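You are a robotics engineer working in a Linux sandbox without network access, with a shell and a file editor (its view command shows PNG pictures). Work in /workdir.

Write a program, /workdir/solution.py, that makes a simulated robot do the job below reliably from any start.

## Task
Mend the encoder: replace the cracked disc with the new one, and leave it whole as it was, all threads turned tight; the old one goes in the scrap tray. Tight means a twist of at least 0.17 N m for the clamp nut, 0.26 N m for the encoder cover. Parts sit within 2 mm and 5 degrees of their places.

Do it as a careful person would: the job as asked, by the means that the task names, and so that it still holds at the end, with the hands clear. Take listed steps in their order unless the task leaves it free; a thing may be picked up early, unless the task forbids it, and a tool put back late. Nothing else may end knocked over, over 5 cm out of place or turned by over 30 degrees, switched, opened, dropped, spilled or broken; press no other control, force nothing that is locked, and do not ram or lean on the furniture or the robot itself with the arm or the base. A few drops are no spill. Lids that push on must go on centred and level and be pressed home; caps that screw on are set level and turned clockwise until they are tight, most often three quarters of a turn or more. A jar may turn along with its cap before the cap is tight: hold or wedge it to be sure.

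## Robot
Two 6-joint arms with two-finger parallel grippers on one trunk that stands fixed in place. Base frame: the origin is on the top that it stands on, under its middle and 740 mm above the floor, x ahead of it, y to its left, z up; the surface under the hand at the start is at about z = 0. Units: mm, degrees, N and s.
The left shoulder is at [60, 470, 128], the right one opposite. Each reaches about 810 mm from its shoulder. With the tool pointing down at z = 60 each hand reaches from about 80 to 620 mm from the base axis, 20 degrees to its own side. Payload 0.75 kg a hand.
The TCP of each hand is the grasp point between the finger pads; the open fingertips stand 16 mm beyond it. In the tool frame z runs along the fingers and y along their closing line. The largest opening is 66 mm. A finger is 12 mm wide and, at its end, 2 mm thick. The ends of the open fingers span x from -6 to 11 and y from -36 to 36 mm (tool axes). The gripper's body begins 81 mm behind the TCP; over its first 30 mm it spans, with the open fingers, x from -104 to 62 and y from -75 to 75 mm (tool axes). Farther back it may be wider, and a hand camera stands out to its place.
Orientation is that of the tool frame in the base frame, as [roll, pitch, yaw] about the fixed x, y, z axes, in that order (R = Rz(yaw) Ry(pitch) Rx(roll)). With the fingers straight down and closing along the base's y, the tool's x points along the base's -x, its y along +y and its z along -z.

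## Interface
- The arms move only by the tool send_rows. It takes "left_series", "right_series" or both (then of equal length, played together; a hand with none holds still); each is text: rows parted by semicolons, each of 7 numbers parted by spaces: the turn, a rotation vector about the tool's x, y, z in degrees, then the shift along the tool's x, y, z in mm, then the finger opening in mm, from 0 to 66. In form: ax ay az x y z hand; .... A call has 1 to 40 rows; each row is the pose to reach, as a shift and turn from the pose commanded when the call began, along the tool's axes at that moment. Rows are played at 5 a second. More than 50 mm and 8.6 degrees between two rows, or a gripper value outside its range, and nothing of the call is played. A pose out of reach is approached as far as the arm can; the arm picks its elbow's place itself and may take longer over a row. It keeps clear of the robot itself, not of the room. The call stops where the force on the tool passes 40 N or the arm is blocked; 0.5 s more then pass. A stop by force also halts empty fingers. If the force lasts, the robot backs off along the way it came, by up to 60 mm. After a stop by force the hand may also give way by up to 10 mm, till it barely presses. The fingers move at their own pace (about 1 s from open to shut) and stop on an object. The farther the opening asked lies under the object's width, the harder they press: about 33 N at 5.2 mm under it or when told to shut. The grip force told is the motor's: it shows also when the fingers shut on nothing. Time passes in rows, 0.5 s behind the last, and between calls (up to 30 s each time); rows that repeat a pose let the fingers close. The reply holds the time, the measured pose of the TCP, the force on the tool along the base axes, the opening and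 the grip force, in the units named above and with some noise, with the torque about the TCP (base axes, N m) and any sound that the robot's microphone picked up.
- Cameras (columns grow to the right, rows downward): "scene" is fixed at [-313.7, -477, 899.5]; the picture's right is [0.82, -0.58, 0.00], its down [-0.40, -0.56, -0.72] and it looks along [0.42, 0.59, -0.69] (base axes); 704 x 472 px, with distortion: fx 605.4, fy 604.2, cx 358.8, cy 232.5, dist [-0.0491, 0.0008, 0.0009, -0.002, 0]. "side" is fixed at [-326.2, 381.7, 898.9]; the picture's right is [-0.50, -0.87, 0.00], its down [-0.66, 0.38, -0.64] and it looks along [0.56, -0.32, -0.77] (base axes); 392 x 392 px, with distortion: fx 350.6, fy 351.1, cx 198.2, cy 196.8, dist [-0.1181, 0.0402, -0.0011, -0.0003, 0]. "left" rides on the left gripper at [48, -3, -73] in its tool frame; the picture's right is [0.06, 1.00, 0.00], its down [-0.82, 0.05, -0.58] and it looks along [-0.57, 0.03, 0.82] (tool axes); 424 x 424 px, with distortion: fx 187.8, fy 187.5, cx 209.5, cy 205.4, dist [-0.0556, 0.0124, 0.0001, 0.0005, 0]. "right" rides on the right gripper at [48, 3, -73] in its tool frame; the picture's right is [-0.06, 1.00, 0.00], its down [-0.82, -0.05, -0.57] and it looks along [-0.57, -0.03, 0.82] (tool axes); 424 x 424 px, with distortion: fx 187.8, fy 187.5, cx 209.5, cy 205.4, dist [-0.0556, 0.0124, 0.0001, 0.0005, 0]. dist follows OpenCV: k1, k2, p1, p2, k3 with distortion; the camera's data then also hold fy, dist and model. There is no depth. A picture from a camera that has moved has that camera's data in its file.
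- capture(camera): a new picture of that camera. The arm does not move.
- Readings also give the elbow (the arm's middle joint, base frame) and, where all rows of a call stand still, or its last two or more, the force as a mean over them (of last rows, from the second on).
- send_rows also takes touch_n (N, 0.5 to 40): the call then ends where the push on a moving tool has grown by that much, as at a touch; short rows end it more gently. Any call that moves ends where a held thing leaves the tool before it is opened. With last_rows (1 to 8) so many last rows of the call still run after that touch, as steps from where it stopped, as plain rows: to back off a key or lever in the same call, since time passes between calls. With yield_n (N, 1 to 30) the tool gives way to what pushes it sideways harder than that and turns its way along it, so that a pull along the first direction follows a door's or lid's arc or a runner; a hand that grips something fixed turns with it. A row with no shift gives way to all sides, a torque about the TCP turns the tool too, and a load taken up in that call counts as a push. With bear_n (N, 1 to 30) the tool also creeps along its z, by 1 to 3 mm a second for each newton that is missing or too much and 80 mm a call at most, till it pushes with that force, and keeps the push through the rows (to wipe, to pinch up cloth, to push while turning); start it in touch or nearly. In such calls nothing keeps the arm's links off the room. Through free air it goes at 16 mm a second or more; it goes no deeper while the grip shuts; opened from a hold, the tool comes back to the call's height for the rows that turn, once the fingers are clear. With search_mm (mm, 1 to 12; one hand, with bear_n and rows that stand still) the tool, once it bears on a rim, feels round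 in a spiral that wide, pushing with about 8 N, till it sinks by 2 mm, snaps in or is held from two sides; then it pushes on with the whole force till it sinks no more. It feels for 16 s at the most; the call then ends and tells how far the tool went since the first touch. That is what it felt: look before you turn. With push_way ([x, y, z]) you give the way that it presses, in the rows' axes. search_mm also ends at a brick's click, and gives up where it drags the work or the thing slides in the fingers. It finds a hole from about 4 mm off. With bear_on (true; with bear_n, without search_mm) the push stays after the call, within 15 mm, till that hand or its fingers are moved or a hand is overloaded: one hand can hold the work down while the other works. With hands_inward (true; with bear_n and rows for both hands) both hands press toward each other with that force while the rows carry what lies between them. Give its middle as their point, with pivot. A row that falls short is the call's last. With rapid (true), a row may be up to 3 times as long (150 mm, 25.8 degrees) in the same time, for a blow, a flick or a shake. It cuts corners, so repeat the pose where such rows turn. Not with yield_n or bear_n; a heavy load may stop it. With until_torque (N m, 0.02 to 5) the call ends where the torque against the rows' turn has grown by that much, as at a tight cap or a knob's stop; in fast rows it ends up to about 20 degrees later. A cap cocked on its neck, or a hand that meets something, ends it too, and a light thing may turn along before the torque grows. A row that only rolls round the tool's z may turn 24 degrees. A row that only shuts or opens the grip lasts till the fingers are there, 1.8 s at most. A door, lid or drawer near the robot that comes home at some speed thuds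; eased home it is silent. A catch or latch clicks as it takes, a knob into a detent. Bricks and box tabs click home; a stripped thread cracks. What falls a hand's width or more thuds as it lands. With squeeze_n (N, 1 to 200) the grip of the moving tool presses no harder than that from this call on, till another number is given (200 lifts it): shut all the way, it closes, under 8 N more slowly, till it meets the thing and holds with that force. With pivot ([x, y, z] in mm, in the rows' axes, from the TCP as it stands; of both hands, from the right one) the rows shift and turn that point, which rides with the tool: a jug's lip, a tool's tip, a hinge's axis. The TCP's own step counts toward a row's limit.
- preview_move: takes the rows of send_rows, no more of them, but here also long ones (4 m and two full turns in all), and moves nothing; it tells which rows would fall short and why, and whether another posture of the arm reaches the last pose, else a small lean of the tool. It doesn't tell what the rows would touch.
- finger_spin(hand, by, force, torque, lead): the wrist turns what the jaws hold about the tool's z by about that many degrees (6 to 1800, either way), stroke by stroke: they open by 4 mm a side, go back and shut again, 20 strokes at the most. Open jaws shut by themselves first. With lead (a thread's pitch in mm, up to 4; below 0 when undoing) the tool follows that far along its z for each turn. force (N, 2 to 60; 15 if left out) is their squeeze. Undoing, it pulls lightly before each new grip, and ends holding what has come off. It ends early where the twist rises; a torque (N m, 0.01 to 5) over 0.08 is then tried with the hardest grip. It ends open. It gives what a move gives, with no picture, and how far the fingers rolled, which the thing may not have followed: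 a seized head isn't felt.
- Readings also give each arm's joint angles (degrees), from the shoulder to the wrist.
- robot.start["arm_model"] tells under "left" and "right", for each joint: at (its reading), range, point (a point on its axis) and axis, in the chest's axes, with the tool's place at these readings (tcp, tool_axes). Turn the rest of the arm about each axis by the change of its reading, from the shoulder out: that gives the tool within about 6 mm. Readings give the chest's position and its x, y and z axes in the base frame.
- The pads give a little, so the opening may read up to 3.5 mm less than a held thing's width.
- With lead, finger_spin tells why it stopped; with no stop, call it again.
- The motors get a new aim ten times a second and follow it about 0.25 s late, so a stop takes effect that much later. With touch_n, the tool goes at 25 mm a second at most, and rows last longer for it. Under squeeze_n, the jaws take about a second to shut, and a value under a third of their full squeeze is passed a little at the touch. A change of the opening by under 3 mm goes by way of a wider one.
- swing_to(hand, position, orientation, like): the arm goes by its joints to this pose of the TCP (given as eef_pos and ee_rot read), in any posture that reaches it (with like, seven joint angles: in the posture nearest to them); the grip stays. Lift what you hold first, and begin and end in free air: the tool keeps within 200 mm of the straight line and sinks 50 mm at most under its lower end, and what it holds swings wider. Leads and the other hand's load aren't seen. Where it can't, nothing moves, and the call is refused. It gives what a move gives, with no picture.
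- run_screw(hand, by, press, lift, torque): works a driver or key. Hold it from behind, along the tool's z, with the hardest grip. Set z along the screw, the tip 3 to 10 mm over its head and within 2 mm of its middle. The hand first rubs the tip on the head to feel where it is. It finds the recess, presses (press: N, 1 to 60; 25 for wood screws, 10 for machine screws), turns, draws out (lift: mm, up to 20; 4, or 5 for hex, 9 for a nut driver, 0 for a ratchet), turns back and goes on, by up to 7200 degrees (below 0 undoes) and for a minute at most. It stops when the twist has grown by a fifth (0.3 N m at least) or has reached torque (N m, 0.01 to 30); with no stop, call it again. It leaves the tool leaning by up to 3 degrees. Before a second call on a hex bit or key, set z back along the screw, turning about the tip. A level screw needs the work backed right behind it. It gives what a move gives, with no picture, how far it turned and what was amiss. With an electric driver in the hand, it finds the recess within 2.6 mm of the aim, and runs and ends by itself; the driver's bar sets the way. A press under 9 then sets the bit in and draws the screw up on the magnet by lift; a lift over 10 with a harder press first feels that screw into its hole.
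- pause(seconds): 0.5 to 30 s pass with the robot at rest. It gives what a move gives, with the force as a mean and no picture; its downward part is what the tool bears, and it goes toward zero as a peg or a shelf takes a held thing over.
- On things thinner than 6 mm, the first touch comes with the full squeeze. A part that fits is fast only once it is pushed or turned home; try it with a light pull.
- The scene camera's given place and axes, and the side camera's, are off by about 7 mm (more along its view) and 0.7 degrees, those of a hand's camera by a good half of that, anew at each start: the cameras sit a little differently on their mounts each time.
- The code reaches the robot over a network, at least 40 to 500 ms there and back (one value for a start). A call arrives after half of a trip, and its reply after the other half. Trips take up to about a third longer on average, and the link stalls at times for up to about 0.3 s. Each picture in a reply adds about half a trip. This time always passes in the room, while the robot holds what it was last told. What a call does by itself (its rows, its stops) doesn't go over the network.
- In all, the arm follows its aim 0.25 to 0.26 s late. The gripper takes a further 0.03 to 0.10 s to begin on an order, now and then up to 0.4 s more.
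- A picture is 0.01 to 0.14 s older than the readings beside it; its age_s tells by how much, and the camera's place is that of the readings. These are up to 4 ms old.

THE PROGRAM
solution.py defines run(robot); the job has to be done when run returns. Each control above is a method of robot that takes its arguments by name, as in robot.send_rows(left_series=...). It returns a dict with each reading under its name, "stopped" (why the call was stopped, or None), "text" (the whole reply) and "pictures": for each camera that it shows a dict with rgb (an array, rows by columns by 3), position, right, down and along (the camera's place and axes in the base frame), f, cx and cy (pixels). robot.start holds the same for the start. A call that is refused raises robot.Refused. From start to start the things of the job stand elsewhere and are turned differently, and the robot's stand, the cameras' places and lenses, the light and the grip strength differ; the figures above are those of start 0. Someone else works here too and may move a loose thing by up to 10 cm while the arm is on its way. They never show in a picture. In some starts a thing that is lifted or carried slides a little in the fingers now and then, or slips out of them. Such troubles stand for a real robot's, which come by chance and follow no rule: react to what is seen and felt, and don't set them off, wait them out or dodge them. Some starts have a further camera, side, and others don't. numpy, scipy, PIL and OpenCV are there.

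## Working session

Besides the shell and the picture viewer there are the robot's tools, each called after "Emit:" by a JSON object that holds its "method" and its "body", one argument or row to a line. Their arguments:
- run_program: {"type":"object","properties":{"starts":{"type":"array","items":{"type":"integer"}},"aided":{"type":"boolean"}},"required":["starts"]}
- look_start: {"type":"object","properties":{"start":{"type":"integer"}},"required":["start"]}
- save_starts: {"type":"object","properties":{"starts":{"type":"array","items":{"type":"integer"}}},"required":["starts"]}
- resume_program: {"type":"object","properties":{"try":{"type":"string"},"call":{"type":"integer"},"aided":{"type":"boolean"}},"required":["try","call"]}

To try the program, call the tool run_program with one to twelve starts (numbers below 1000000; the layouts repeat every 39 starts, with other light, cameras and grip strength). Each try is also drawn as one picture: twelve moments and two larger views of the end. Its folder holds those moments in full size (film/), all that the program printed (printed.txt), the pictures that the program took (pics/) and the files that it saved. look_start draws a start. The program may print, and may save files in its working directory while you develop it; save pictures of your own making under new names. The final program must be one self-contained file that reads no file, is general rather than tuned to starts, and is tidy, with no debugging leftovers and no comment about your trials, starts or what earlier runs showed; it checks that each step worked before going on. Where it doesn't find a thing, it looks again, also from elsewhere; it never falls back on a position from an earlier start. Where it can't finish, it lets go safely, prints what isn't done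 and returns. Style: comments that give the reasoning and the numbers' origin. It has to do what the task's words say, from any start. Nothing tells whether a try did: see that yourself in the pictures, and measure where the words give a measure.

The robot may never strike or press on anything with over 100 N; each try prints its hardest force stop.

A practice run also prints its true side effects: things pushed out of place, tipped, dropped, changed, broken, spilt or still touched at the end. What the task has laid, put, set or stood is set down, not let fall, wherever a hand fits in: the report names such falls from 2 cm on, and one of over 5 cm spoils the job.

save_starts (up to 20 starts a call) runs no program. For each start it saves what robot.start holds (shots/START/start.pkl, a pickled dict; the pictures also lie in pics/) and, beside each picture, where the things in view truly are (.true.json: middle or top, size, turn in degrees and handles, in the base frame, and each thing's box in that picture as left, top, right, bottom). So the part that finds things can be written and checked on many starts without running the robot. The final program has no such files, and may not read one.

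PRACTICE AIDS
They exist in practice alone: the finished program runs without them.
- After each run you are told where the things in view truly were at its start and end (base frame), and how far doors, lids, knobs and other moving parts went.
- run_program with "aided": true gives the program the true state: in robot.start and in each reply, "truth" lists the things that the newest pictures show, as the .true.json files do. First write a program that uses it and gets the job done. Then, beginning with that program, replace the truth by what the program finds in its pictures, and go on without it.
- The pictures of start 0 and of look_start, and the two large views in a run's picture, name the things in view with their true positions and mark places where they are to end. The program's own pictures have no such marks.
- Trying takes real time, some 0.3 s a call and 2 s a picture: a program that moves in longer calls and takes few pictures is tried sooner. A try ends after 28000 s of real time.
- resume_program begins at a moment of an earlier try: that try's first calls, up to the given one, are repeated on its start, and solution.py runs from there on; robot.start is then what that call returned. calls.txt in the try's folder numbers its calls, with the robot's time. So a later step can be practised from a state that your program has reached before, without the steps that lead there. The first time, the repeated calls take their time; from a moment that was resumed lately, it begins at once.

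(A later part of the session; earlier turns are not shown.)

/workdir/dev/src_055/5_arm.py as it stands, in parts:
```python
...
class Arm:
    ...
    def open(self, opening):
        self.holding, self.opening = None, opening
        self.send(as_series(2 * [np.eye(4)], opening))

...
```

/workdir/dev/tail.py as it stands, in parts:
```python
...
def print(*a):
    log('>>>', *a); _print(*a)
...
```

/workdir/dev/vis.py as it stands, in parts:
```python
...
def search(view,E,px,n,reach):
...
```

Emit:
{"method": "run_program", "body": {
  "starts": [324,325,326,327,328,329,330,331,332,333,334,335]
}}

```text
start 324: the program ran to its end; ended at 736 s after 395 calls; force stops 0; side effects: none; picture: runs/056_start324/film.png
truly, at the start (base frame, mm): new disc middle [209.0, 324.0, 17.0], turned -72.0 degrees; encoder cover middle [175.0, 140.0, 82.0], turned -90.0 degrees; encoder scrap top [215.0, -90.0, 4.0], turned -90.0 degrees; disc carrier middle [244.0, 324.0, 11.0], turned -98.0 degrees; card tray left back ear middle [234.0, -558.0, 2.0], turned to 0.0 degrees (shut 90.0, open 0.0); card tray left inner wall middle [145.0, -488.0, 2.0], turned to 0.0 degrees (shut 90.0, open 0.0); card tray left wall top middle [145.0, -520.0, 2.0], turned to 0.0 degrees (shut 90.0, open 0.0); leaflet middle [474.0, -680.0, 133.0], turned -90.0 degrees; card tray left outer wall middle [145.0, -552.0, 2.0], turned to 0.0 degrees (shut 90.0, open 0.0); card tray back wall middle [236.0, -680.0, 2.0], turned to 0.0 degrees (shut 90.0, open 0.0); card tray middle [145.0, -680.0, 2.0], turned -90.0 degrees; blue impeller middle [50.0, -320.0, 23.0], turned -79.0 degrees; leaflet middle [422.0, 73.0, 133.0], turned -95.0 degrees; red impeller middle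 [320.0, -770.0, 23.0], turned -90.0 degrees
truly, at the end (base frame, mm): new disc middle [175.0, 140.0, 76.0], turned -107.0 degrees; encoder cover middle [175.0, 140.0, 82.0], turned 29.0 degrees; cracked disc middle [214.0, -76.0, 12.0], turned -86.0 degrees; encoder scrap top [215.0, -90.0, 4.0], turned -90.0 degrees; disc carrier middle [244.0, 324.0, 11.0], turned -98.0 degrees; card tray left back ear middle [234.0, -558.0, 2.0], turned to 0.0 degrees (shut 90.0, open 0.0); card tray left inner wall middle [145.0, -488.0, 2.0], turned to 0.0 degrees (shut 90.0, open 0.0); card tray left wall top middle [145.0, -520.0, 2.0], turned to 0.0 degrees (shut 90.0, open 0.0); leaflet middle [474.0, -680.0, 133.0], turned -90.0 degrees; card tray left outer wall middle [145.0, -552.0, 2.0], turned to 0.0 degrees (shut 90.0, open 0.0); card tray back wall middle [236.0, -680.0, 2.0], turned to 0.0 degrees (shut 90.0, open 0.0); leaflet middle [422.0, 73.0, 133.0], turned -95.0 degrees; card tray middle [145.0, -680.0, 2.0], turned -90.0 degrees; blue impeller middle [50.0, -320.0, 23.0], turned -79.0 degrees; red impeller middle [320.0, -770.0, 23.0], turned -90.0 degrees
truly, parts that move: card tray left back ear turns from 90 (shut) to 0 (open) degrees: 0 at the start, 0 to 0 on the way, 0 at the end; card tray left inner wall turns from 90 (shut) to 0 (open) degrees: 0 at the start, 0 to 0 on the way, 0 at the end; card tray left wall top turns from 90 (shut) to 0 (open) degrees: 0 at the start, 0 to 0 on the way, 0 at the end; card tray left outer wall turns from 90 (shut) to 0 (open) degrees: 0 at the start, 0 to 0 on the way, 0 at the end; card tray back wall turns from 90 (shut) to 0 (open) degrees: 0 at the start, 0 to 0 on the way, 0 at the end
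The clamp nut is turned to 0.27 N m.
The cover is turned to 0.45 N m.
Done.

start 325: the program ran to its end; ended at 762 s after 403 calls; force stops 0; side effects: none; picture: runs/056_start325/film.png
truly, at the start (base frame, mm): new disc middle [173.0, 290.0, 12.0], turned 76.0 degrees; encoder cover middle [175.0, 140.0, 82.0], turned -90.0 degrees; encoder scrap top [215.0, -90.0, 4.0], turned -90.0 degrees; leaflet middle [458.0, 267.0, 133.0], turned -92.0 degrees; card tray left back ear middle [234.0, -558.0, 2.0], turned to 0.0 degrees (shut 90.0, open 0.0); disc carrier middle [149.0, 347.0, 11.0], turned -74.0 degrees; card tray left inner wall middle [145.0, -488.0, 2.0], turned to 0.0 degrees (shut 90.0, open 0.0); leaflet middle [474.0, -680.0, 133.0], turned -90.0 degrees; card tray left wall top middle [145.0, -520.0, 2.0], turned to 0.0 degrees (shut 90.0, open 0.0); card tray left outer wall middle [145.0, -552.0, 2.0], turned to 0.0 degrees (shut 90.0, open 0.0); card tray back wall middle [236.0, -680.0, 2.0], turned to 0.0 degrees (shut 90.0, open 0.0); card tray left front ear middle [56.0, -558.0, 2.0], turned to 0.0 degrees (shut 90.0, open 0.0); card tray middle [145.0, -680.0, 2.0], turned -90.0 degrees; blue impeller middle [50.0, -320.0, 23.0], turned -79.0 degrees; red impeller middle [320.0, -770.0, 23.0], turned -90.0 degrees
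truly, at the end (base frame, mm): new disc middle [175.0, 140.0, 76.0], turned 72.0 degrees; encoder cover middle [175.0, 140.0, 82.0], turned 29.0 degrees; cracked disc middle [219.0, -73.0, 12.0], turned -94.0 degrees; encoder scrap top [215.0, -90.0, 4.0], turned -90.0 degrees; disc carrier middle [149.0, 347.0, 11.0], turned -74.0 degrees; card tray left back ear middle [234.0, -558.0, 2.0], turned to 0.0 degrees (shut 90.0, open 0.0); leaflet middle [458.0, 267.0, 133.0], turned -92.0 degrees; card tray left inner wall middle [145.0, -488.0, 2.0], turned to 0.0 degrees (shut 90.0, open 0.0); leaflet middle [474.0, -680.0, 133.0], turned -90.0 degrees; card tray left wall top middle [145.0, -520.0, 2.0], turned to 0.0 degrees (shut 90.0, open 0.0); card tray left outer wall middle [145.0, -552.0, 2.0], turned to 0.0 degrees (shut 90.0, open 0.0); card tray back wall middle [236.0, -680.0, 2.0], turned to 0.0 degrees (shut 90.0, open 0.0); card tray left front ear middle [56.0, -558.0, 2.0], turned to 0.0 degrees (shut 90.0, open 0.0); card tray middle [145.0, -680.0, 2.0], turned -90.0 degrees; blue impeller middle [50.0, -320.0, 23.0], turned -79.0 degrees; red impeller middle [320.0, -770.0, 23.0], turned -90.0 degrees
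truly, parts that move: card tray left back ear turns from 90 (shut) to 0 (open) degrees: 0 at the start, 0 to 0 on the way, 0 at the end; card tray left inner wall turns from 90 (shut) to 0 (open) degrees: 0 at the start, 0 to 0 on the way, 0 at the end; card tray left wall top turns from 90 (shut) to 0 (open) degrees: 0 at the start, 0 to 0 on the way, 0 at the end; card tray left outer wall turns from 90 (shut) to 0 (open) degrees: 0 at the start, 0 to 0 on the way, 0 at the end; card tray back wall turns from 90 (shut) to 0 (open) degrees: 0 at the start, 0 to 0 on the way, 0 at the end; card tray left front ear turns from 90 (shut) to 0 (open) degrees: 0 at the start, 0 to 0 on the way, 0 at the end
The clamp nut is turned to 0.27 N m.
The cover is turned to 0.43 N m.
Done.

start 326: the program ran to its end; ended at 831 s after 440 calls; force stops 0; side effects: none; picture: runs/056_start326/film.png
truly, at the start (base frame, mm): new disc middle [208.0, 423.0, 12.0], turned -165.0 degrees; encoder cover middle [175.0, 140.0, 82.0], turned -90.0 degrees; encoder scrap top [215.0, -90.0, 4.0], turned -90.0 degrees; leaflet middle [382.0, 250.0, 133.0], turned -88.0 degrees; disc carrier middle [196.0, 362.0, 11.0], turned -69.0 degrees; card tray left back ear middle [234.0, -558.0, 2.0], turned to 0.0 degrees (shut 90.0, open 0.0); card tray left inner wall middle [145.0, -488.0, 2.0], turned to 0.0 degrees (shut 90.0, open 0.0); leaflet middle [474.0, -680.0, 133.0], turned -90.0 degrees; card tray left wall top middle [145.0, -520.0, 2.0], turned to 0.0 degrees (shut 90.0, open 0.0); card tray left outer wall middle [145.0, -552.0, 2.0], turned to 0.0 degrees (shut 90.0, open 0.0); card tray back wall middle [236.0, -680.0, 2.0], turned to 0.0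 degrees (shut 90.0, open 0.0); card tray middle [145.0, -680.0, 2.0], turned -90.0 degrees; blue impeller middle [50.0, -320.0, 23.0], turned -79.0 degrees; red impeller middle [320.0, -770.0, 23.0], turned -90.0 degrees
truly, at the end (base frame, mm): new disc middle [175.0, 140.0, 76.0], turned 142.0 degrees; encoder cover middle [175.0, 140.0, 82.0], turned -96.0 degrees; cracked disc middle [216.0, -76.0, 12.0], turned -95.0 degrees; encoder scrap top [215.0, -90.0, 4.0], turned -90.0 degrees; disc carrier middle [196.0, 362.0, 11.0], turned -69.0 degrees; leaflet middle [382.0, 250.0, 133.0], turned -88.0 degrees; card tray left back ear middle [234.0, -558.0, 2.0], turned to 0.0 degrees (shut 90.0, open 0.0); card tray left inner wall middle [145.0, -488.0, 2.0], turned to 0.0 degrees (shut 90.0, open 0.0); leaflet middle [474.0, -680.0, 133.0], turned -90.0 degrees; card tray left wall top middle [145.0, -520.0, 2.0], turned to 0.0 degrees (shut 90.0, open 0.0); card tray left outer wall middle [145.0, -552.0, 2.0], turned to 0.0 degrees (shut 90.0, open 0.0); card tray back wall middle [236.0, -680.0, 2.0], turned to 0.0 degrees (shut 90.0, open 0.0); card tray middle [145.0, -680.0, 2.0], turned -90.0 degrees; blue impeller middle [50.0, -320.0, 23.0], turned -79.0 degrees; red impeller middle [320.0, -770.0, 23.0], turned -90.0 degrees
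truly, parts that move: card tray left back ear turns from 90 (shut) to 0 (open) degrees: 0 at the start, 0 to 0 on the way, 0 at the end; card tray left inner wall turns from 90 (shut) to 0 (open) degrees: 0 at the start, 0 to 0 on the way, 0 at the end; card tray left wall top turns from 90 (shut) to 0 (open) degrees: 0 at the start, 0 to 0 on the way, 0 at the end; card tray left outer wall turns from 90 (shut) to 0 (open) degrees: 0 at the start, 0 to 0 on the way, 0 at the end; card tray back wall turns from 90 (shut) to 0 (open) degrees: 0 at the start, 0 to 0 on the way, 0 at the end
The clamp nut is turned to 0.26 N m.
The cover is turned to 0.45 N m.
Done.

start 327: the program ran to its end; ended at 710 s after 422 calls; force stops 0; side effects: none; picture: runs/056_start327/film.png
truly, at the start (base frame, mm): new disc middle [226.0, 253.0, 8.0], turned 87.0 degrees; encoder cover middle [175.0, 140.0, 82.0], turned -90.0 degrees; encoder scrap top [215.0, -90.0, 4.0], turned -90.0 degrees; leaflet middle [407.0, 229.0, 133.0], turned -90.0 degrees; disc carrier middle [145.0, 340.0, 11.0], turned -90.0 degrees; card tray left back ear middle [234.0, -558.0, 2.0], turned to 0.0 degrees (shut 90.0, open 0.0); card tray left inner wall middle [145.0, -488.0, 2.0], turned to 0.0 degrees (shut 90.0, open 0.0); card tray left wall top middle [145.0, -520.0, 2.0], turned to 0.0 degrees (shut 90.0, open 0.0); leaflet middle [474.0, -680.0, 133.0], turned -90.0 degrees; card tray left outer wall middle [145.0, -552.0, 2.0], turned to 0.0 degrees (shut 90.0, open 0.0); card tray back wall middle [236.0, -680.0, 2.0], turned to 0.0 degrees (shut 90.0, open 0.0); card tray middle [145.0, -680.0, 2.0], turned -90.0 degrees; blue impeller middle [50.0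, -320.0, 23.0], turned -79.0 degrees; red impeller middle [320.0, -770.0, 23.0], turned -90.0 degrees
truly, at the end (base frame, mm): new disc middle [175.0, 140.0, 76.0], turned 67.0 degrees; encoder cover middle [175.0, 140.0, 82.0], turned 26.0 degrees; cracked disc middle [214.0, -75.0, 12.0], turned -96.0 degrees; encoder scrap top [215.0, -91.0, 4.0], turned -90.0 degrees; disc carrier middle [145.0, 340.0, 11.0], turned -90.0 degrees; leaflet middle [407.0, 229.0, 133.0], turned -90.0 degrees; card tray left back ear middle [234.0, -558.0, 2.0], turned to 0.0 degrees (shut 90.0, open 0.0); card tray left inner wall middle [145.0, -488.0, 2.0], turned to 0.0 degrees (shut 90.0, open 0.0); leaflet middle [474.0, -680.0, 133.0], turned -90.0 degrees; card tray left wall top middle [145.0, -520.0, 2.0], turned to 0.0 degrees (shut 90.0, open 0.0); card tray left outer wall middle [145.0, -552.0, 2.0], turned to 0.0 degrees (shut 90.0, open 0.0); card tray back wall middle [236.0, -680.0, 2.0], turned to 0.0 degrees (shut 90.0, open 0.0); card tray middle [145.0, -680.0, 2.0], turned -90.0 degrees; blue impeller middle [50.0, -320.0, 23.0], turned -79.0 degrees; red impeller middle [320.0, -770.0, 23.0], turned -90.0 degrees
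truly, parts that move: card tray left back ear turns from 90 (shut) to 0 (open) degrees: 0 at the start, 0 to 0 on the way, 0 at the end; card tray left inner wall turns from 90 (shut) to 0 (open) degrees: 0 at the start, 0 to 0 on the way, 0 at the end; card tray left wall top turns from 90 (shut) to 0 (open) degrees: 0 at the start, 0 to 0 on the way, 0 at the end; card tray left outer wall turns from 90 (shut) to 0 (open) degrees: 0 at the start, 0 to 0 on the way, 0 at the end; card tray back wall turns from 90 (shut) to 0 (open) degrees: 0 at the start, 0 to 0 on the way, 0 at the end
The clamp nut is turned to 0.28 N m.
The cover is turned to 0.45 N m.
Done.

start 328: the program ran to its end; ended at 655 s after 397 calls; force stops 0; side effects: none; picture: runs/056_start328/film.png
truly, at the start (base frame, mm): new disc middle [136.0, 240.0, 8.0], turned -38.0 degrees; encoder cover middle [175.0, 140.0, 82.0], turned -90.0 degrees; encoder scrap top [215.0, -90.0, 4.0], turned -90.0 degrees; leaflet middle [393.0, 252.0, 133.0], turned -97.0 degrees; card tray left back ear middle [234.0, -558.0, 2.0], turned to 0.0 degrees (shut 90.0, open 0.0); card tray left inner wall middle [145.0, -488.0, 2.0], turned to 0.0 degrees (shut 90.0, open 0.0); card tray left wall top middle [145.0, -520.0, 2.0], turned to 0.0 degrees (shut 90.0, open 0.0); leaflet middle [474.0, -680.0, 133.0], turned -90.0 degrees; card tray left outer wall middle [145.0, -552.0, 2.0], turned to 0.0 degrees (shut 90.0, open 0.0); disc carrier middle [145.0, 340.0, 11.0], turned -90.0 degrees; card tray back wall middle [236.0, -680.0, 2.0], turned to 0.0 degrees (shut 90.0, open 0.0); card tray left front ear middle [56.0, -558.0, 2.0], turned to 0.0 degrees (shut 90.0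, open 0.0); card tray middle [145.0, -680.0, 2.0], turned -90.0 degrees; blue impeller middle [50.0, -320.0, 23.0], turned -79.0 degrees; red impeller middle [320.0, -770.0, 23.0], turned -90.0 degrees
truly, at the end (base frame, mm): new disc middle [175.0, 140.0, 76.0], turned -68.0 degrees; encoder cover middle [175.0, 140.0, 82.0], turned 29.0 degrees; cracked disc middle [206.0, -77.0, 12.0], turned -91.0 degrees; encoder scrap top [215.0, -90.0, 4.0], turned -90.0 degrees; disc carrier middle [145.0, 340.0, 11.0], turned -90.0 degrees; leaflet middle [393.0, 252.0, 133.0], turned -97.0 degrees; card tray left back ear middle [234.0, -558.0, 2.0], turned to 0.0 degrees (shut 90.0, open 0.0); card tray left inner wall middle [145.0, -488.0, 2.0], turned to 0.0 degrees (shut 90.0, open 0.0); card tray left wall top middle [145.0, -520.0, 2.0], turned to 0.0 degrees (shut 90.0, open 0.0); leaflet middle [474.0, -680.0, 133.0], turned -90.0 degrees; card tray left outer wall middle [145.0, -552.0, 2.0], turned to 0.0 degrees (shut 90.0, open 0.0); card tray back wall middle [236.0, -680.0, 2.0], turned to 0.0 degrees (shut 90.0, open 0.0); card tray left front ear middle [56.0, -558.0, 2.0], turned to 0.0 degrees (shut 90.0, open 0.0); card tray middle [145.0, -680.0, 2.0], turned -90.0 degrees; blue impeller middle [50.0, -320.0, 23.0], turned -79.0 degrees; red impeller middle [320.0, -770.0, 23.0], turned -90.0 degrees
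truly, parts that move: card tray left back ear turns from 90 (shut) to 0 (open) degrees: 0 at the start, 0 to 0 on the way, 0 at the end; card tray left inner wall turns from 90 (shut) to 0 (open) degrees: 0 at the start, 0 to 0 on the way, 0 at the end; card tray left wall top turns from 90 (shut) to 0 (open) degrees: 0 at the start, 0 to 0 on the way, 0 at the end; card tray left outer wall turns from 90 (shut) to 0 (open) degrees: 0 at the start, 0 to 0 on the way, 0 at the end; card tray back wall turns from 90 (shut) to 0 (open) degrees: 0 at the start, 0 to 0 on the way, 0 at the end; card tray left front ear turns from 90 (shut) to 0 (open) degrees: 0 at the start, 0 to 0 on the way, 0 at the end
The clamp nut is turned to 0.30 N m.
The cover is turned to 0.46 N m.
Done.

start 329: the program ran to its end; ended at 787 s after 375 calls; force stops 0; side effects: none; picture: runs/056_start329/film.png
truly, at the start (base frame, mm): new disc middle [52.0, 277.0, 8.0], turned 129.0 degrees; encoder cover middle [75.0, 140.0, 82.0], turned -90.0 degrees; encoder scrap top [115.0, -90.0, 4.0], turned -90.0 degrees; leaflet middle [359.0, 238.0, 133.0], turned -91.0 degrees; leaflet middle [374.0, -680.0, 133.0], turned -90.0 degrees; card tray left back ear middle [134.0, -558.0, 2.0], turned to 0.0 degrees (shut 90.0, open 0.0); card tray left outer wall middle [45.0, -552.0, 2.0], turned to 0.0 degrees (shut 90.0, open 0.0); card tray back wall middle [136.0, -680.0, 2.0], turned to 0.0 degrees (shut 90.0, open 0.0); red impeller middle [220.0, -770.0, 23.0], turned -90.0 degrees
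truly, at the end (base frame, mm): new disc middle [75.0, 140.0, 76.0], turned 132.0 degrees; encoder cover middle [75.0, 140.0, 82.0], turned 23.0 degrees; cracked disc middle [117.0, -81.0, 12.0], turned -87.0 degrees; encoder scrap top [115.0, -90.0, 4.0], turned -90.0 degrees; leaflet middle [359.0, 238.0, 133.0], turned -91.0 degrees; leaflet middle [374.0, -680.0, 133.0], turned -90.0 degrees; disc carrier middle [-31.0, 269.0, 11.0], turned -92.0 degrees; card tray left back ear middle [134.0, -558.0, 2.0], turned to 0.0 degrees (shut 90.0, open 0.0); card tray left outer wall middle [45.0, -552.0, 2.0], turned to 0.0 degrees (shut 90.0, open 0.0); card tray back wall middle [136.0, -680.0, 2.0], turned to 0.0 degrees (shut 90.0, open 0.0); red impeller middle [220.0, -770.0, 23.0], turned -90.0 degrees
truly, parts that move: card tray left back ear turns from 90 (shut) to 0 (open) degrees: 0 at the start, 0 to 0 on the way, 0 at the end; card tray left outer wall turns from 90 (shut) to 0 (open) degrees: 0 at the start, 0 to 0 on the way, 0 at the end; card tray back wall turns from 90 (shut) to 0 (open) degrees: 0 at the start, 0 to 0 on the way, 0 at the end
Mishap: the clamp nut is no longer where it was.
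The clamp nut is turned to 0.28 N m.
The cover is turned to 0.48 N m.
Done.

start 330: the program ran to its end; ended at 583 s after 363 calls; force stops 0; side effects: none; picture: runs/056_start330/film.png
truly, at the start (base frame, mm): new disc middle [57.0, 274.0, 8.0], turned 57.0 degrees; encoder cover middle [175.0, 140.0, 82.0], turned -90.0 degrees; encoder scrap top [215.0, -90.0, 4.0], turned -90.0 degrees; card tray left back ear middle [234.0, -558.0, 2.0], turned to 0.0 degrees (shut 90.0, open 0.0); card tray left inner wall middle [145.0, -488.0, 2.0], turned to 0.0 degrees (shut 90.0, open 0.0); leaflet middle [474.0, -680.0, 133.0], turned -90.0 degrees; card tray left wall top middle [145.0, -520.0, 2.0], turned to 0.0 degrees (shut 90.0, open 0.0); card tray left outer wall middle [145.0, -552.0, 2.0], turned to 0.0 degrees (shut 90.0, open 0.0); disc carrier middle [145.0, 340.0, 11.0], turned -90.0 degrees; card tray back wall middle [236.0, -680.0, 2.0], turned to 0.0 degrees (shut 90.0, open 0.0); leaflet middle [438.0, 91.0, 133.0], turned -81.0 degrees; card tray middle [145.0, -680.0, 2.0], turned -90.0 degrees; blue impeller middle [50.0, -320.0, 23.0], turned -79.0 degrees; red impeller middle [320.0, -770.0, 23.0], turned -90.0 degrees
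truly, at the end (base frame, mm): new disc middle [175.0, 140.0, 76.0], turned 76.0 degrees; encoder cover middle [175.0, 140.0, 82.0], turned 28.0 degrees; cracked disc middle [216.0, -78.0, 12.0], turned -93.0 degrees; encoder scrap top [215.0, -90.0, 4.0], turned -90.0 degrees; disc carrier middle [145.0, 340.0, 11.0], turned -90.0 degrees; card tray left back ear middle [234.0, -558.0, 2.0], turned to 0.0 degrees (shut 90.0, open 0.0); card tray left inner wall middle [145.0, -488.0, 2.0], turned to 0.0 degrees (shut 90.0, open 0.0); leaflet middle [474.0, -680.0, 133.0], turned -90.0 degrees; card tray left wall top middle [145.0, -520.0, 2.0], turned to 0.0 degrees (shut 90.0, open 0.0); card tray left outer wall middle [145.0, -552.0, 2.0], turned to 0.0 degrees (shut 90.0, open 0.0); card tray back wall middle [236.0, -680.0, 2.0], turned to 0.0 degrees (shut 90.0, open 0.0); leaflet middle [438.0, 91.0, 133.0], turned -81.0 degrees; card tray middle [145.0, -680.0, 2.0], turned -90.0 degrees; blue impeller middle [50.0, -320.0, 23.0], turned -79.0 degrees; red impeller middle [320.0, -770.0, 23.0], turned -90.0 degrees
truly, parts that move: card tray left back ear turns from 90 (shut) to 0 (open) degrees: 0 at the start, 0 to 0 on the way, 0 at the end; card tray left inner wall turns from 90 (shut) to 0 (open) degrees: 0 at the start, 0 to 0 on the way, 0 at the end; card tray left wall top turns from 90 (shut) to 0 (open) degrees: 0 at the start, 0 to 0 on the way, 0 at the end; card tray left outer wall turns from 90 (shut) to 0 (open) degrees: 0 at the start, 0 to 0 on the way, 0 at the end; card tray back wall turns from 90 (shut) to 0 (open) degrees: 0 at the start, 0 to 0 on the way, 0 at the end
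The clamp nut is turned to 0.26 N m.
The cover is turned to 0.46 N m.
Done.

start 331: the program ran to its end; ended at 929 s after 283 calls; force stops 0; side effects: encoder cover on the floor; picture: runs/056_start331/film.png
truly, at the start (base frame, mm): new disc middle [137.0, 314.0, 12.0], turned 123.0 degrees; encoder cover middle [175.0, 190.0, 82.0], turned -90.0 degrees; encoder scrap top [215.0, -40.0, 4.0], turned -90.0 degrees; card tray left back ear middle [234.0, -508.0, 2.0], turned to 0.0 degrees (shut 90.0, open 0.0); leaflet middle [474.0, -630.0, 133.0], turned -90.0 degrees; card tray left wall top middle [145.0, -470.0, 2.0], turned to 0.0 degrees (shut 90.0, open 0.0); card tray left outer wall middle [145.0, -502.0, 2.0], turned to 0.0 degrees (shut 90.0, open 0.0); card tray left inner wall middle [145.0, -438.0, 2.0], turned to 0.0 degrees (shut 90.0, open 0.0); card tray back wall middle [236.0, -630.0, 2.0], turned to 0.0 degrees (shut 90.0, open 0.0); card tray middle [145.0, -630.0, 2.0], turned -90.0 degrees; leaflet middle [434.0, 109.0, 133.0], turned -87.0 degrees; red impeller middle [320.0, -720.0, 23.0], turned -90.0 degrees; disc carrier middle [78.0, 338.0, 11.0], turned -102.0 degrees; card tray right back ear middle [234.0, -752.0, 2.0], turned to 0.0 degrees (shut 90.0, open 0.0); card tray front wall middle [54.0, -630.0, 2.0], turned to 0.0 degrees (shut 90.0, open 0.0); blue impeller middle [50.0, -270.0, 23.0], turned -79.0 degrees
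truly, at the end (base frame, mm): new disc middle [137.0, 314.0, 12.0], turned 123.0 degrees; clamp nut middle [175.0, 190.0, 93.0], turned -90.0 degrees; encoder cover middle [-272.0, 228.0, -712.0], turned -99.0 degrees; cracked disc middle [175.0, 190.0, 76.0], turned -90.0 degrees; encoder scrap top [215.0, -40.0, 4.0], turned -90.0 degrees; disc carrier middle [78.0, 338.0, 11.0], turned -102.0 degrees; card tray left back ear middle [234.0, -508.0, 2.0], turned to 0.0 degrees (shut 90.0, open 0.0); leaflet middle [474.0, -630.0, 133.0], turned -90.0 degrees; card tray left wall top middle [145.0, -470.0, 2.0], turned to 0.0 degrees (shut 90.0, open 0.0); card tray left outer wall middle [145.0, -502.0, 2.0], turned to 0.0 degrees (shut 90.0, open 0.0); card tray left inner wall middle [145.0, -438.0, 2.0], turned to 0.0 degrees (shut 90.0, open 0.0); card tray back wall middle [236.0, -630.0, 2.0], turned to 0.0 degrees (shut 90.0, open 0.0); card tray middle [145.0, -630.0, 2.0], turned -90.0 degrees; leaflet middle [434.0, 109.0, 133.0], turned -87.0 degrees; red impeller middle [320.0, -720.0, 23.0], turned -90.0 degrees; card tray right back ear middle [234.0, -752.0, 2.0], turned to 0.0 degrees (shut 90.0, open 0.0)
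truly, parts that move: card tray left back ear turns from 90 (shut) to 0 (open) degrees: 0 at the start, 0 to 0 on the way, 0 at the end; card tray left wall top turns from 90 (shut) to 0 (open) degrees: 0 at the start, 0 to 0 on the way, 0 at the end; card tray left outer wall turns from 90 (shut) to 0 (open) degrees: 0 at the start, 0 to 0 on the way, 0 at the end; card tray left inner wall turns from 90 (shut) to 0 (open) degrees: 0 at the start, 0 to 0 on the way, 0 at the end; card tray back wall turns from 90 (shut) to 0 (open) degrees: 0 at the start, 0 to 0 on the way, 0 at the end; card tray right back ear turns from 90 (shut) to 0 (open) degrees: 0 at the start, 0 to 0 on the way, 0 at the end; card tray front wall turns from 90 (shut) to 0 (open) degrees: 0 at the start, 0 to 0 on the way, 0 at the end
Mishap: the cover slipped out of the fingers.
Mishap: the cover is not to be seen.
Mishap: the cover is not to be seen.
Mishap: the cover is not to be seen.
Mishap: the cover is not to be seen.
Mishap: the cover is not to be seen.
Mishap: the cover is not to be seen.
Mishap: the cover is not to be seen.
Not done: take off the cover, take off the clamp nut, scrap the old disc, fit the new disc, screw on the clamp nut, screw on the cover.

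start 332: the program ran to its end; ended at 634 s after 382 calls; force stops 0; side effects: none; picture: runs/056_start332/film.png
truly, at the start (base frame, mm): new disc middle [149.0, 53.0, 12.0], turned 88.0 degrees; encoder cover middle [175.0, 140.0, 82.0], turned -90.0 degrees; encoder scrap top [215.0, -90.0, 4.0], turned -90.0 degrees; leaflet middle [451.0, 191.0, 133.0], turned -81.0 degrees; card tray left back ear middle [234.0, -558.0, 2.0], turned to 0.0 degrees (shut 90.0, open 0.0); disc carrier middle [145.0, 340.0, 11.0], turned -90.0 degrees; card tray left inner wall middle [145.0, -488.0, 2.0], turned to 0.0 degrees (shut 90.0, open 0.0); leaflet middle [474.0, -680.0, 133.0], turned -90.0 degrees; card tray left wall top middle [145.0, -520.0, 2.0], turned to 0.0 degrees (shut 90.0, open 0.0); card tray left outer wall middle [145.0, -552.0, 2.0], turned to 0.0 degrees (shut 90.0, open 0.0); card tray back wall middle [236.0, -680.0, 2.0], turned to 0.0 degrees (shut 90.0, open 0.0); card tray middle [145.0, -680.0, 2.0], turned -90.0 degrees; blue impeller middle [50.0, -320.0, 23.0], turned -79.0 degrees; red impeller middle [320.0, -770.0, 23.0], turned -90.0 degrees
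truly, at the end (base frame, mm): new disc middle [175.0, 140.0, 76.0], turned 104.0 degrees; encoder cover middle [175.0, 140.0, 82.0], turned 5.0 degrees; cracked disc middle [214.0, -72.0, 12.0], turned -93.0 degrees; encoder scrap top [215.0, -90.0, 4.0], turned -90.0 degrees; disc carrier middle [145.0, 340.0, 11.0], turned -90.0 degrees; card tray left back ear middle [234.0, -558.0, 2.0], turned to 0.0 degrees (shut 90.0, open 0.0); card tray left inner wall middle [145.0, -488.0, 2.0], turned to 0.0 degrees (shut 90.0, open 0.0); leaflet middle [474.0, -680.0, 133.0], turned -90.0 degrees; card tray left wall top middle [145.0, -520.0, 2.0], turned to 0.0 degrees (shut 90.0, open 0.0); leaflet middle [451.0, 191.0, 133.0], turned -81.0 degrees; card tray left outer wall middle [145.0, -552.0, 2.0], turned to 0.0 degrees (shut 90.0, open 0.0); card tray back wall middle [236.0, -680.0, 2.0], turned to 0.0 degrees (shut 90.0, open 0.0); card tray middle [145.0, -680.0, 2.0], turned -90.0 degrees; blue impeller middle [50.0, -320.0, 23.0], turned -79.0 degrees; red impeller middle [320.0, -770.0, 23.0], turned -90.0 degrees
truly, parts that move: card tray left back ear turns from 90 (shut) to 0 (open) degrees: 0 at the start, 0 to 0 on the way, 0 at the end; card tray left inner wall turns from 90 (shut) to 0 (open) degrees: 0 at the start, 0 to 0 on the way, 0 at the end; card tray left wall top turns from 90 (shut) to 0 (open) degrees: 0 at the start, 0 to 0 on the way, 0 at the end; card tray left outer wall turns from 90 (shut) to 0 (open) degrees: 0 at the start, 0 to 0 on the way, 0 at the end; card tray back wall turns from 90 (shut) to 0 (open) degrees: 0 at the start, 0 to 0 on the way, 0 at the end
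The clamp nut is turned to 0.26 N m.
The cover is turned to 0.48 N m.
Done.

start 333: the program ran to its end; ended at 691 s after 410 calls; force stops 0; side effects: none; picture: runs/056_start333/film.png
truly, at the start (base frame, mm): new disc middle [239.0, 373.0, 8.0], turned 170.0 degrees; encoder cover middle [175.0, 140.0, 82.0], turned -90.0 degrees; encoder scrap top [215.0, -90.0, 4.0], turned -90.0 degrees; card tray left back ear middle [234.0, -558.0, 2.0], turned to 0.0 degrees (shut 90.0, open 0.0); card tray left inner wall middle [145.0, -488.0, 2.0], turned to 0.0 degrees (shut 90.0, open 0.0); leaflet middle [474.0, -680.0, 133.0], turned -90.0 degrees; card tray left wall top middle [145.0, -520.0, 2.0], turned to 0.0 degrees (shut 90.0, open 0.0); card tray left outer wall middle [145.0, -552.0, 2.0], turned to 0.0 degrees (shut 90.0, open 0.0); card tray back wall middle [236.0, -680.0, 2.0], turned to 0.0 degrees (shut 90.0, open 0.0); leaflet middle [447.0, 158.0, 133.0], turned -81.0 degrees; disc carrier middle [145.0, 340.0, 11.0], turned -90.0 degrees; card tray middle [145.0, -680.0, 2.0], turned -90.0 degrees; blue impeller middle [50.0, -320.0, 23.0], turned -79.0 degrees; red impeller middle [320.0, -770.0, 23.0], turned -90.0 degrees
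truly, at the end (base frame, mm): new disc middle [175.0, 140.0, 76.0], turned 126.0 degrees; encoder cover middle [175.0, 140.0, 82.0], turned 25.0 degrees; cracked disc middle [213.0, -72.0, 12.0], turned -92.0 degrees; encoder scrap top [215.0, -90.0, 4.0], turned -90.0 degrees; disc carrier middle [145.0, 340.0, 11.0], turned -90.0 degrees; card tray left back ear middle [234.0, -558.0, 2.0], turned to 0.0 degrees (shut 90.0, open 0.0); card tray left inner wall middle [145.0, -488.0, 2.0], turned to 0.0 degrees (shut 90.0, open 0.0); leaflet middle [474.0, -680.0, 133.0], turned -90.0 degrees; card tray left wall top middle [145.0, -520.0, 2.0], turned to 0.0 degrees (shut 90.0, open 0.0); card tray left outer wall middle [145.0, -552.0, 2.0], turned to 0.0 degrees (shut 90.0, open 0.0); leaflet middle [447.0, 158.0, 133.0], turned -81.0 degrees; card tray back wall middle [236.0, -680.0, 2.0], turned to 0.0 degrees (shut 90.0, open 0.0); card tray middle [145.0, -680.0, 2.0], turned -90.0 degrees; blue impeller middle [50.0, -320.0, 23.0], turned -79.0 degrees; red impeller middle [320.0, -770.0, 23.0], turned -90.0 degrees
truly, parts that move: card tray left back ear turns from 90 (shut) to 0 (open) degrees: 0 at the start, 0 to 0 on the way, 0 at the end; card tray left inner wall turns from 90 (shut) to 0 (open) degrees: 0 at the start, 0 to 0 on the way, 0 at the end; card tray left wall top turns from 90 (shut) to 0 (open) degrees: 0 at the start, 0 to 0 on the way, 0 at the end; card tray left outer wall turns from 90 (shut) to 0 (open) degrees: 0 at the start, 0 to 0 on the way, 0 at the end; card tray back wall turns from 90 (shut) to 0 (open) degrees: 0 at the start, 0 to 0 on the way, 0 at the end
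The clamp nut is turned to 0.26 N m.
The cover is turned to 0.51 N m.
Done.

start 334: the program ran to its end; ended at 735 s after 400 calls; force stops 0; side effects: none; picture: runs/056_start334/film.png
truly, at the start (base frame, mm): new disc middle [4.0, 218.0, 12.0], turned -111.0 degrees; encoder cover middle [175.0, 140.0, 82.0], turned -90.0 degrees; encoder scrap top [215.0, -90.0, 4.0], turned -90.0 degrees; card tray left back ear middle [234.0, -558.0, 2.0], turned to 0.0 degrees (shut 90.0, open 0.0); card tray left inner wall middle [145.0, -488.0, 2.0], turned to 0.0 degrees (shut 90.0, open 0.0); leaflet middle [474.0, -680.0, 133.0], turned -90.0 degrees; card tray left wall top middle [145.0, -520.0, 2.0], turned to 0.0 degrees (shut 90.0, open 0.0); card tray left outer wall middle [145.0, -552.0, 2.0], turned to 0.0 degrees (shut 90.0, open 0.0); leaflet middle [408.0, 95.0, 133.0], turned -83.0 degrees; card tray back wall middle [236.0, -680.0, 2.0], turned to 0.0 degrees (shut 90.0, open 0.0); card tray middle [145.0, -680.0, 2.0], turned -90.0 degrees; blue impeller middle [50.0, -320.0, 23.0], turned -79.0 degrees; disc carrier middle [27.0, 279.0, 11.0], turned -120.0 degrees; red impeller middle [320.0, -770.0, 23.0], turned -90.0 degrees
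truly, at the end (base frame, mm): new disc middle [175.0, 140.0, 76.0], turned -53.0 degrees; encoder cover middle [175.0, 140.0, 82.0], turned -35.0 degrees; cracked disc middle [220.0, -73.0, 12.0], turned -94.0 degrees; encoder scrap top [215.0, -90.0, 4.0], turned -90.0 degrees; disc carrier middle [27.0, 279.0, 11.0], turned -120.0 degrees; card tray left back ear middle [234.0, -558.0, 2.0], turned to 0.0 degrees (shut 90.0, open 0.0); card tray left inner wall middle [145.0, -488.0, 2.0], turned to 0.0 degrees (shut 90.0, open 0.0); leaflet middle [474.0, -680.0, 133.0], turned -90.0 degrees; card tray left wall top middle [145.0, -520.0, 2.0], turned to 0.0 degrees (shut 90.0, open 0.0); card tray left outer wall middle [145.0, -552.0, 2.0], turned to 0.0 degrees (shut 90.0, open 0.0); card tray back wall middle [236.0, -680.0, 2.0], turned to 0.0 degrees (shut 90.0, open 0.0); leaflet middle [408.0, 95.0, 133.0], turned -83.0 degrees; card tray middle [145.0, -680.0, 2.0], turned -90.0 degrees; blue impeller middle [50.0, -320.0, 23.0], turned -79.0 degrees; red impeller middle [320.0, -770.0, 23.0], turned -90.0 degrees
truly, parts that move: card tray left back ear turns from 90 (shut) to 0 (open) degrees: 0 at the start, 0 to 0 on the way, 0 at the end; card tray left inner wall turns from 90 (shut) to 0 (open) degrees: 0 at the start, 0 to 0 on the way, 0 at the end; card tray left wall top turns from 90 (shut) to 0 (open) degrees: 0 at the start, 0 to 0 on the way, 0 at the end; card tray left outer wall turns from 90 (shut) to 0 (open) degrees: 0 at the start, 0 to 0 on the way, 0 at the end; card tray back wall turns from 90 (shut) to 0 (open) degrees: 0 at the start, 0 to 0 on the way, 0 at the end
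Mishap: the new disc is no longer where it was.
The clamp nut is turned to 0.27 N m.
The cover is turned to 0.39 N m.
Done.

start 335: the program ran to its end; ended at 665 s after 403 calls; force stops 0; side effects: none; picture: runs/056_start335/film.png
truly, at the start (base frame, mm): new disc middle [217.0, 354.0, 8.0], turned 1.0 degrees; encoder cover middle [175.0, 140.0, 82.0], turned -90.0 degrees; encoder scrap top [215.0, -90.0, 4.0], turned -90.0 degrees; card tray left back ear middle [234.0, -558.0, 2.0], turned to 0.0 degrees (shut 90.0, open 0.0); card tray left inner wall middle [145.0, -488.0, 2.0], turned to 0.0 degrees (shut 90.0, open 0.0); leaflet middle [474.0, -680.0, 133.0], turned -90.0 degrees; card tray left wall top middle [145.0, -520.0, 2.0], turned to 0.0 degrees (shut 90.0, open 0.0); card tray left outer wall middle [145.0, -552.0, 2.0], turned to 0.0 degrees (shut 90.0, open 0.0); disc carrier middle [145.0, 340.0, 11.0], turned -90.0 degrees; card tray back wall middle [236.0, -680.0, 2.0], turned to 0.0 degrees (shut 90.0, open 0.0); card tray left front ear middle [56.0, -558.0, 2.0], turned to 0.0 degrees (shut 90.0, open 0.0); card tray middle [145.0, -680.0, 2.0], turned -90.0 degrees; blue impeller middle [50.0, -320.0, 23.0], turned -79.0 degrees; red impeller middle [320.0, -770.0, 23.0], turned -90.0 degrees; leaflet middle [407.0, 101.0, 133.0], turned -84.0 degrees
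truly, at the end (base frame, mm): new disc middle [175.0, 140.0, 76.0], turned -35.0 degrees; encoder cover middle [175.0, 140.0, 82.0], turned -2.0 degrees; cracked disc middle [213.0, -76.0, 12.0], turned -88.0 degrees; encoder scrap top [215.0, -90.0, 4.0], turned -90.0 degrees; disc carrier middle [145.0, 340.0, 11.0], turned -90.0 degrees; card tray left back ear middle [234.0, -558.0, 2.0], turned to 0.0 degrees (shut 90.0, open 0.0); card tray left inner wall middle [145.0, -488.0, 2.0], turned to 0.0 degrees (shut 90.0, open 0.0); leaflet middle [474.0, -680.0, 133.0], turned -90.0 degrees; card tray left wall top middle [145.0, -520.0, 2.0], turned to 0.0 degrees (shut 90.0, open 0.0); card tray left outer wall middle [145.0, -552.0, 2.0], turned to 0.0 degrees (shut 90.0, open 0.0); leaflet middle [407.0, 101.0, 133.0], turned -84.0 degrees; card tray back wall middle [236.0, -680.0, 2.0], turned to 0.0 degrees (shut 90.0, open 0.0); card tray left front ear middle [56.0, -558.0, 2.0], turned to 0.0 degrees (shut 90.0, open 0.0); card tray middle [145.0, -680.0, 2.0], turned -90.0 degrees; blue impeller middle [50.0, -320.0, 23.0], turned -79.0 degrees; red impeller middle [320.0, -770.0, 23.0], turned -90.0 degrees
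truly, parts that move: card tray left back ear turns from 90 (shut) to 0 (open) degrees: 0 at the start, 0 to 0 on the way, 0 at the end; card tray left inner wall turns from 90 (shut) to 0 (open) degrees: 0 at the start, 0 to 0 on the way, 0 at the end; card tray left wall top turns from 90 (shut) to 0 (open) degrees: 0 at the start, 0 to 0 on the way, 0 at the end; card tray left outer wall turns from 90 (shut) to 0 (open) degrees: 0 at the start, 0 to 0 on the way, 0 at the end; card tray back wall turns from 90 (shut) to 0 (open) degrees: 0 at the start, 0 to 0 on the way, 0 at the end; card tray left front ear turns from 90 (shut) to 0 (open) degrees: 0 at the start, 0 to 0 on the way, 0 at the end
The clamp nut is turned to 0.26 N m.
The cover is turned to 0.46 N m.
Done.
```

```bash
cd /workdir; ls runs/056_start331 runs/056_start331/film; head -c 300 runs/056_start331/calls.txt; echo; sed -n 38,66p runs/056_start331/calls.txt | cut -c1-260
```

```text
runs/056_start331:
calls.txt
film
film.png
pics
printed.txt
solution.py

runs/056_start331/film:
00_0s.png
01_23s.png
02_66s.png
03_89s.png
04_143s.png
05_196s.png
06_287s.png
07_375s.png
08_539s.png
09_673s.png
10_881s.png
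11_929s.png
1 1.1 s pause
2 4.2 s send_rows
3 5.4 s send_rows
4 5.5 s capture
5 7.5 s send_rows
6 7.5 s capture
7 8.3 s capture
8 12.0 s send_rows
9 12.1 s capture
10 15.1 s send_rows
11 15.2 s capture
12 17.9 s send_rows
13 18.0 s capture
14 20.0 s send_rows
15 22.9 s send_rows
16 23.0 s capture
17 25.4 s send
38 60.2 s send_rows
39 61.4 s send_rows
40 65.0 s send_rows
41 65.1 s capture
42 66.3 s send_rows
43 67.5 s send_rows
44 69.1 s send_rows
45 72.6 s send_rows
46 73.8 s send_rows
47 77.4 s send_rows
48 77.4 s capture
49 78.7 s send_rows
50 80.2 s send_rows
51 83.8 s send_rows
52 85.2 s send_rows
53 86.8 s send_rows
54 88.5 s send_rows
55 88.6 s capture
56 89.2 s preview_move
57 89.2 s preview_move
58 89.3 s preview_move
59 91.2 s send_rows
60 93.8 s send_rows
61 95.1 s send_rows
62 96.7 s send_rows
63 99.6 s send_rows
64 99.7 s capture
65 107.6 s send_rows
66 107.7 s capture
```

View /workdir/runs/056_start331/film.png

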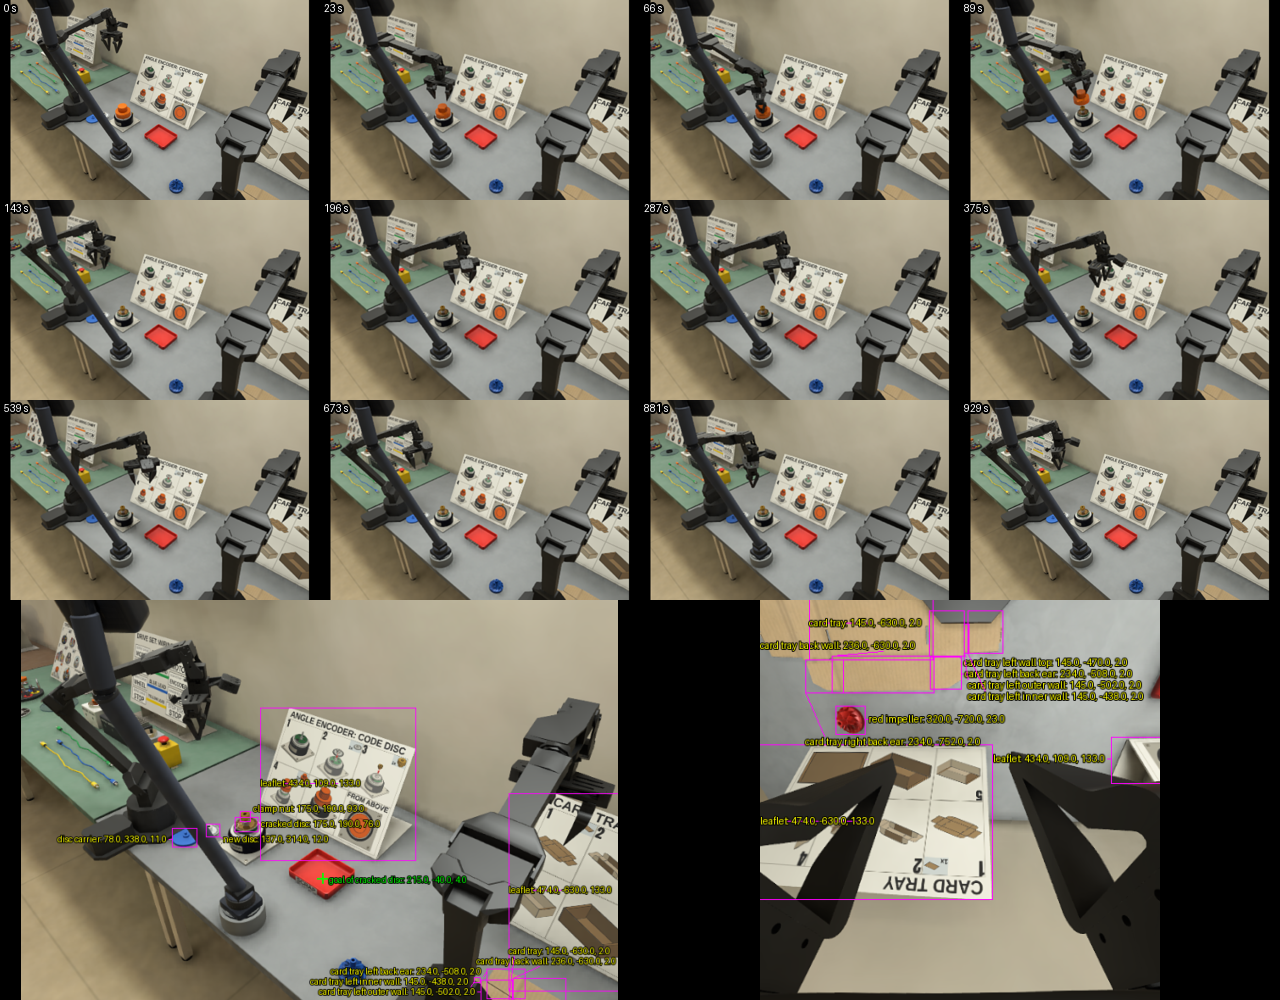

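```bash
cd /workdir; cat > /tmp/sl.py <<'EOF'
import glob,re
for f in sorted(glob.glob('runs/*/log.txt')):
    n=int(f.split('/')[1][:3])
    if n<20: continue
    L=open(f).read().split('\n')
    done=[l for l in L if l.startswith('>>> Done') or l.startswith('>>> Not done')]
    for i,l in enumerate(L):
        m=re.match(r'>>> Mishap: the (.*) slipped out',l)
        if not m: continue
        part=m[1]
        prev=[x for x in L[:i] if re.match(r'c\d+ t',x)]
        p=re.search(r'\] +(?:\{.*\} )?(\[[-\d., ]+\]) q6',prev[-1]); p0=re.search(r'\] +(?:\{.*\} )?(\[[-\d., ]+\]) q6',prev[-2]) if len(prev)>1 else None
        step=[x for x in L[:i] if x.startswith('===')][-1][4:26]
        name={'cover':'encoder cover','old disc':'cracked disc'}.get(part,part)
        tr=[x for x in L[i:i+120] if x.startswith('   truth '+name)]
        sp=[x for x in L[i:i+60] if (x.startswith('   spot') and part in x and 'False' not in x) or x.startswith('      height '+part)]
        print(f.split('/')[1],part,'|',step,'|',p0 and p0[1],'->',p and p[1],'|',(tr[0][9+len(name):] if tr else 'est '+sp[0][8:95] if sp else ''),'|',done[-1][4:22] if done else '')
EOF
python /tmp/sl.py | cut -c1-230
```

```text
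021_start1 old disc | lift old disc (call 16 | [174.1, 137.0, 85.2] -> [172.9, 139.4, 123.6] |  [175.0, 140.0, 76.0] tilt 0 yaw -87.0 | Not done: scrap th
023_start1 cover | set_down cover [ 56.   | [172.4, 137.5, 198.8] -> [103.9, 196.0, 186.0] |  [13.0, 268.0, 34.0] tilt 118 yaw -167.0 | Not done: screw on
023_start4 clamp nut | lift clamp nut (call 2 | [300.0, 136.6, 19.3] -> [299.9, 135.8, 44.6] |  | Not done: screw on
023_start6 cover | set_down cover [126.   | [409.1, 471.8, 170.2] -> [398.6, 274.3, 168.3] |  [490.0, 205.0, 30.0] tilt 176 yaw 102.0 | Not done: take off
025_start1 cover | lift cover [ 0.   0.   | [24.6, 171.4, 68.7] -> [23.1, 173.2, 188.6] |  [28.0, 177.0, 49.0] tilt 1 yaw -150.0 | Done.
026_start10 new disc | set_down new disc [ 28 | [24.6, 153.2, 172.2] -> [24.4, 153.5, 67.0] |  [44.0, 168.0, 8.0] tilt 0 yaw 3.0 | Done.
026_start16 cover | lift cover [ 0.   0.   | [28.6, 167.2, 71.8] -> [29.6, 170.0, 193.9] |  [54.0, 169.0, 52.0] tilt 1 yaw -143.0 | Done.
032_start1 cover | lift cover [ 0.   0.   | [175.3, 141.0, 121.2] -> [175.2, 142.5, 190.6] |  [175.0, 140.0, 88.0] tilt 0 yaw -30.0 | 
032_start24 cover | lift cover [ 0.   0.   | [171.1, 133.8, 121.7] -> [171.0, 133.8, 188.5] |  [176.0, 140.0, 89.0] tilt 1 yaw -31.0 | 
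032_start32 cover | lift cover [ 0.   0.   | [119.4, 140.7, 126.5] -> [119.0, 139.8, 196.7] |  [125.0, 140.0, 86.0] tilt 0 yaw -2.0 | 
032_start32 cover | unscrew cover (call 60 | [119.0, 139.4, 107.9] -> [86.9, 126.5, 115.8] |  [125.0, 140.0, 86.0] tilt 0 yaw -1.0 | 
045_start105 clamp nut | set_down clamp nut [19 | [126.0, 140.0, 176.9] -> [189.3, 35.6, 176.4] |  [226.0, 65.0, 13.0] tilt 90 yaw -179.0 | Done.
052_start201 clamp nut | lift clamp nut [ 0.    | [200.1, 269.9, 41.9] -> [199.0, 270.9, 170.6] | est p51 clamp nut ('0.94', array([237.51, 317.38,  13.77]), array([ 0.,  0., -1.])) [(0.94, | Not done: screw on
054_start305 cover | lift cover [ 0.   0.   | [119.8, 140.3, 128.6] -> [119.2, 140.8, 197.3] | est ight cover 58.86 True | Done.
054_start305 cover | lift cover [ 0.   0.   | [117.7, 138.0, 127.2] -> [117.7, 138.3, 195.5] | est ight cover 58.47 True | Done.
```

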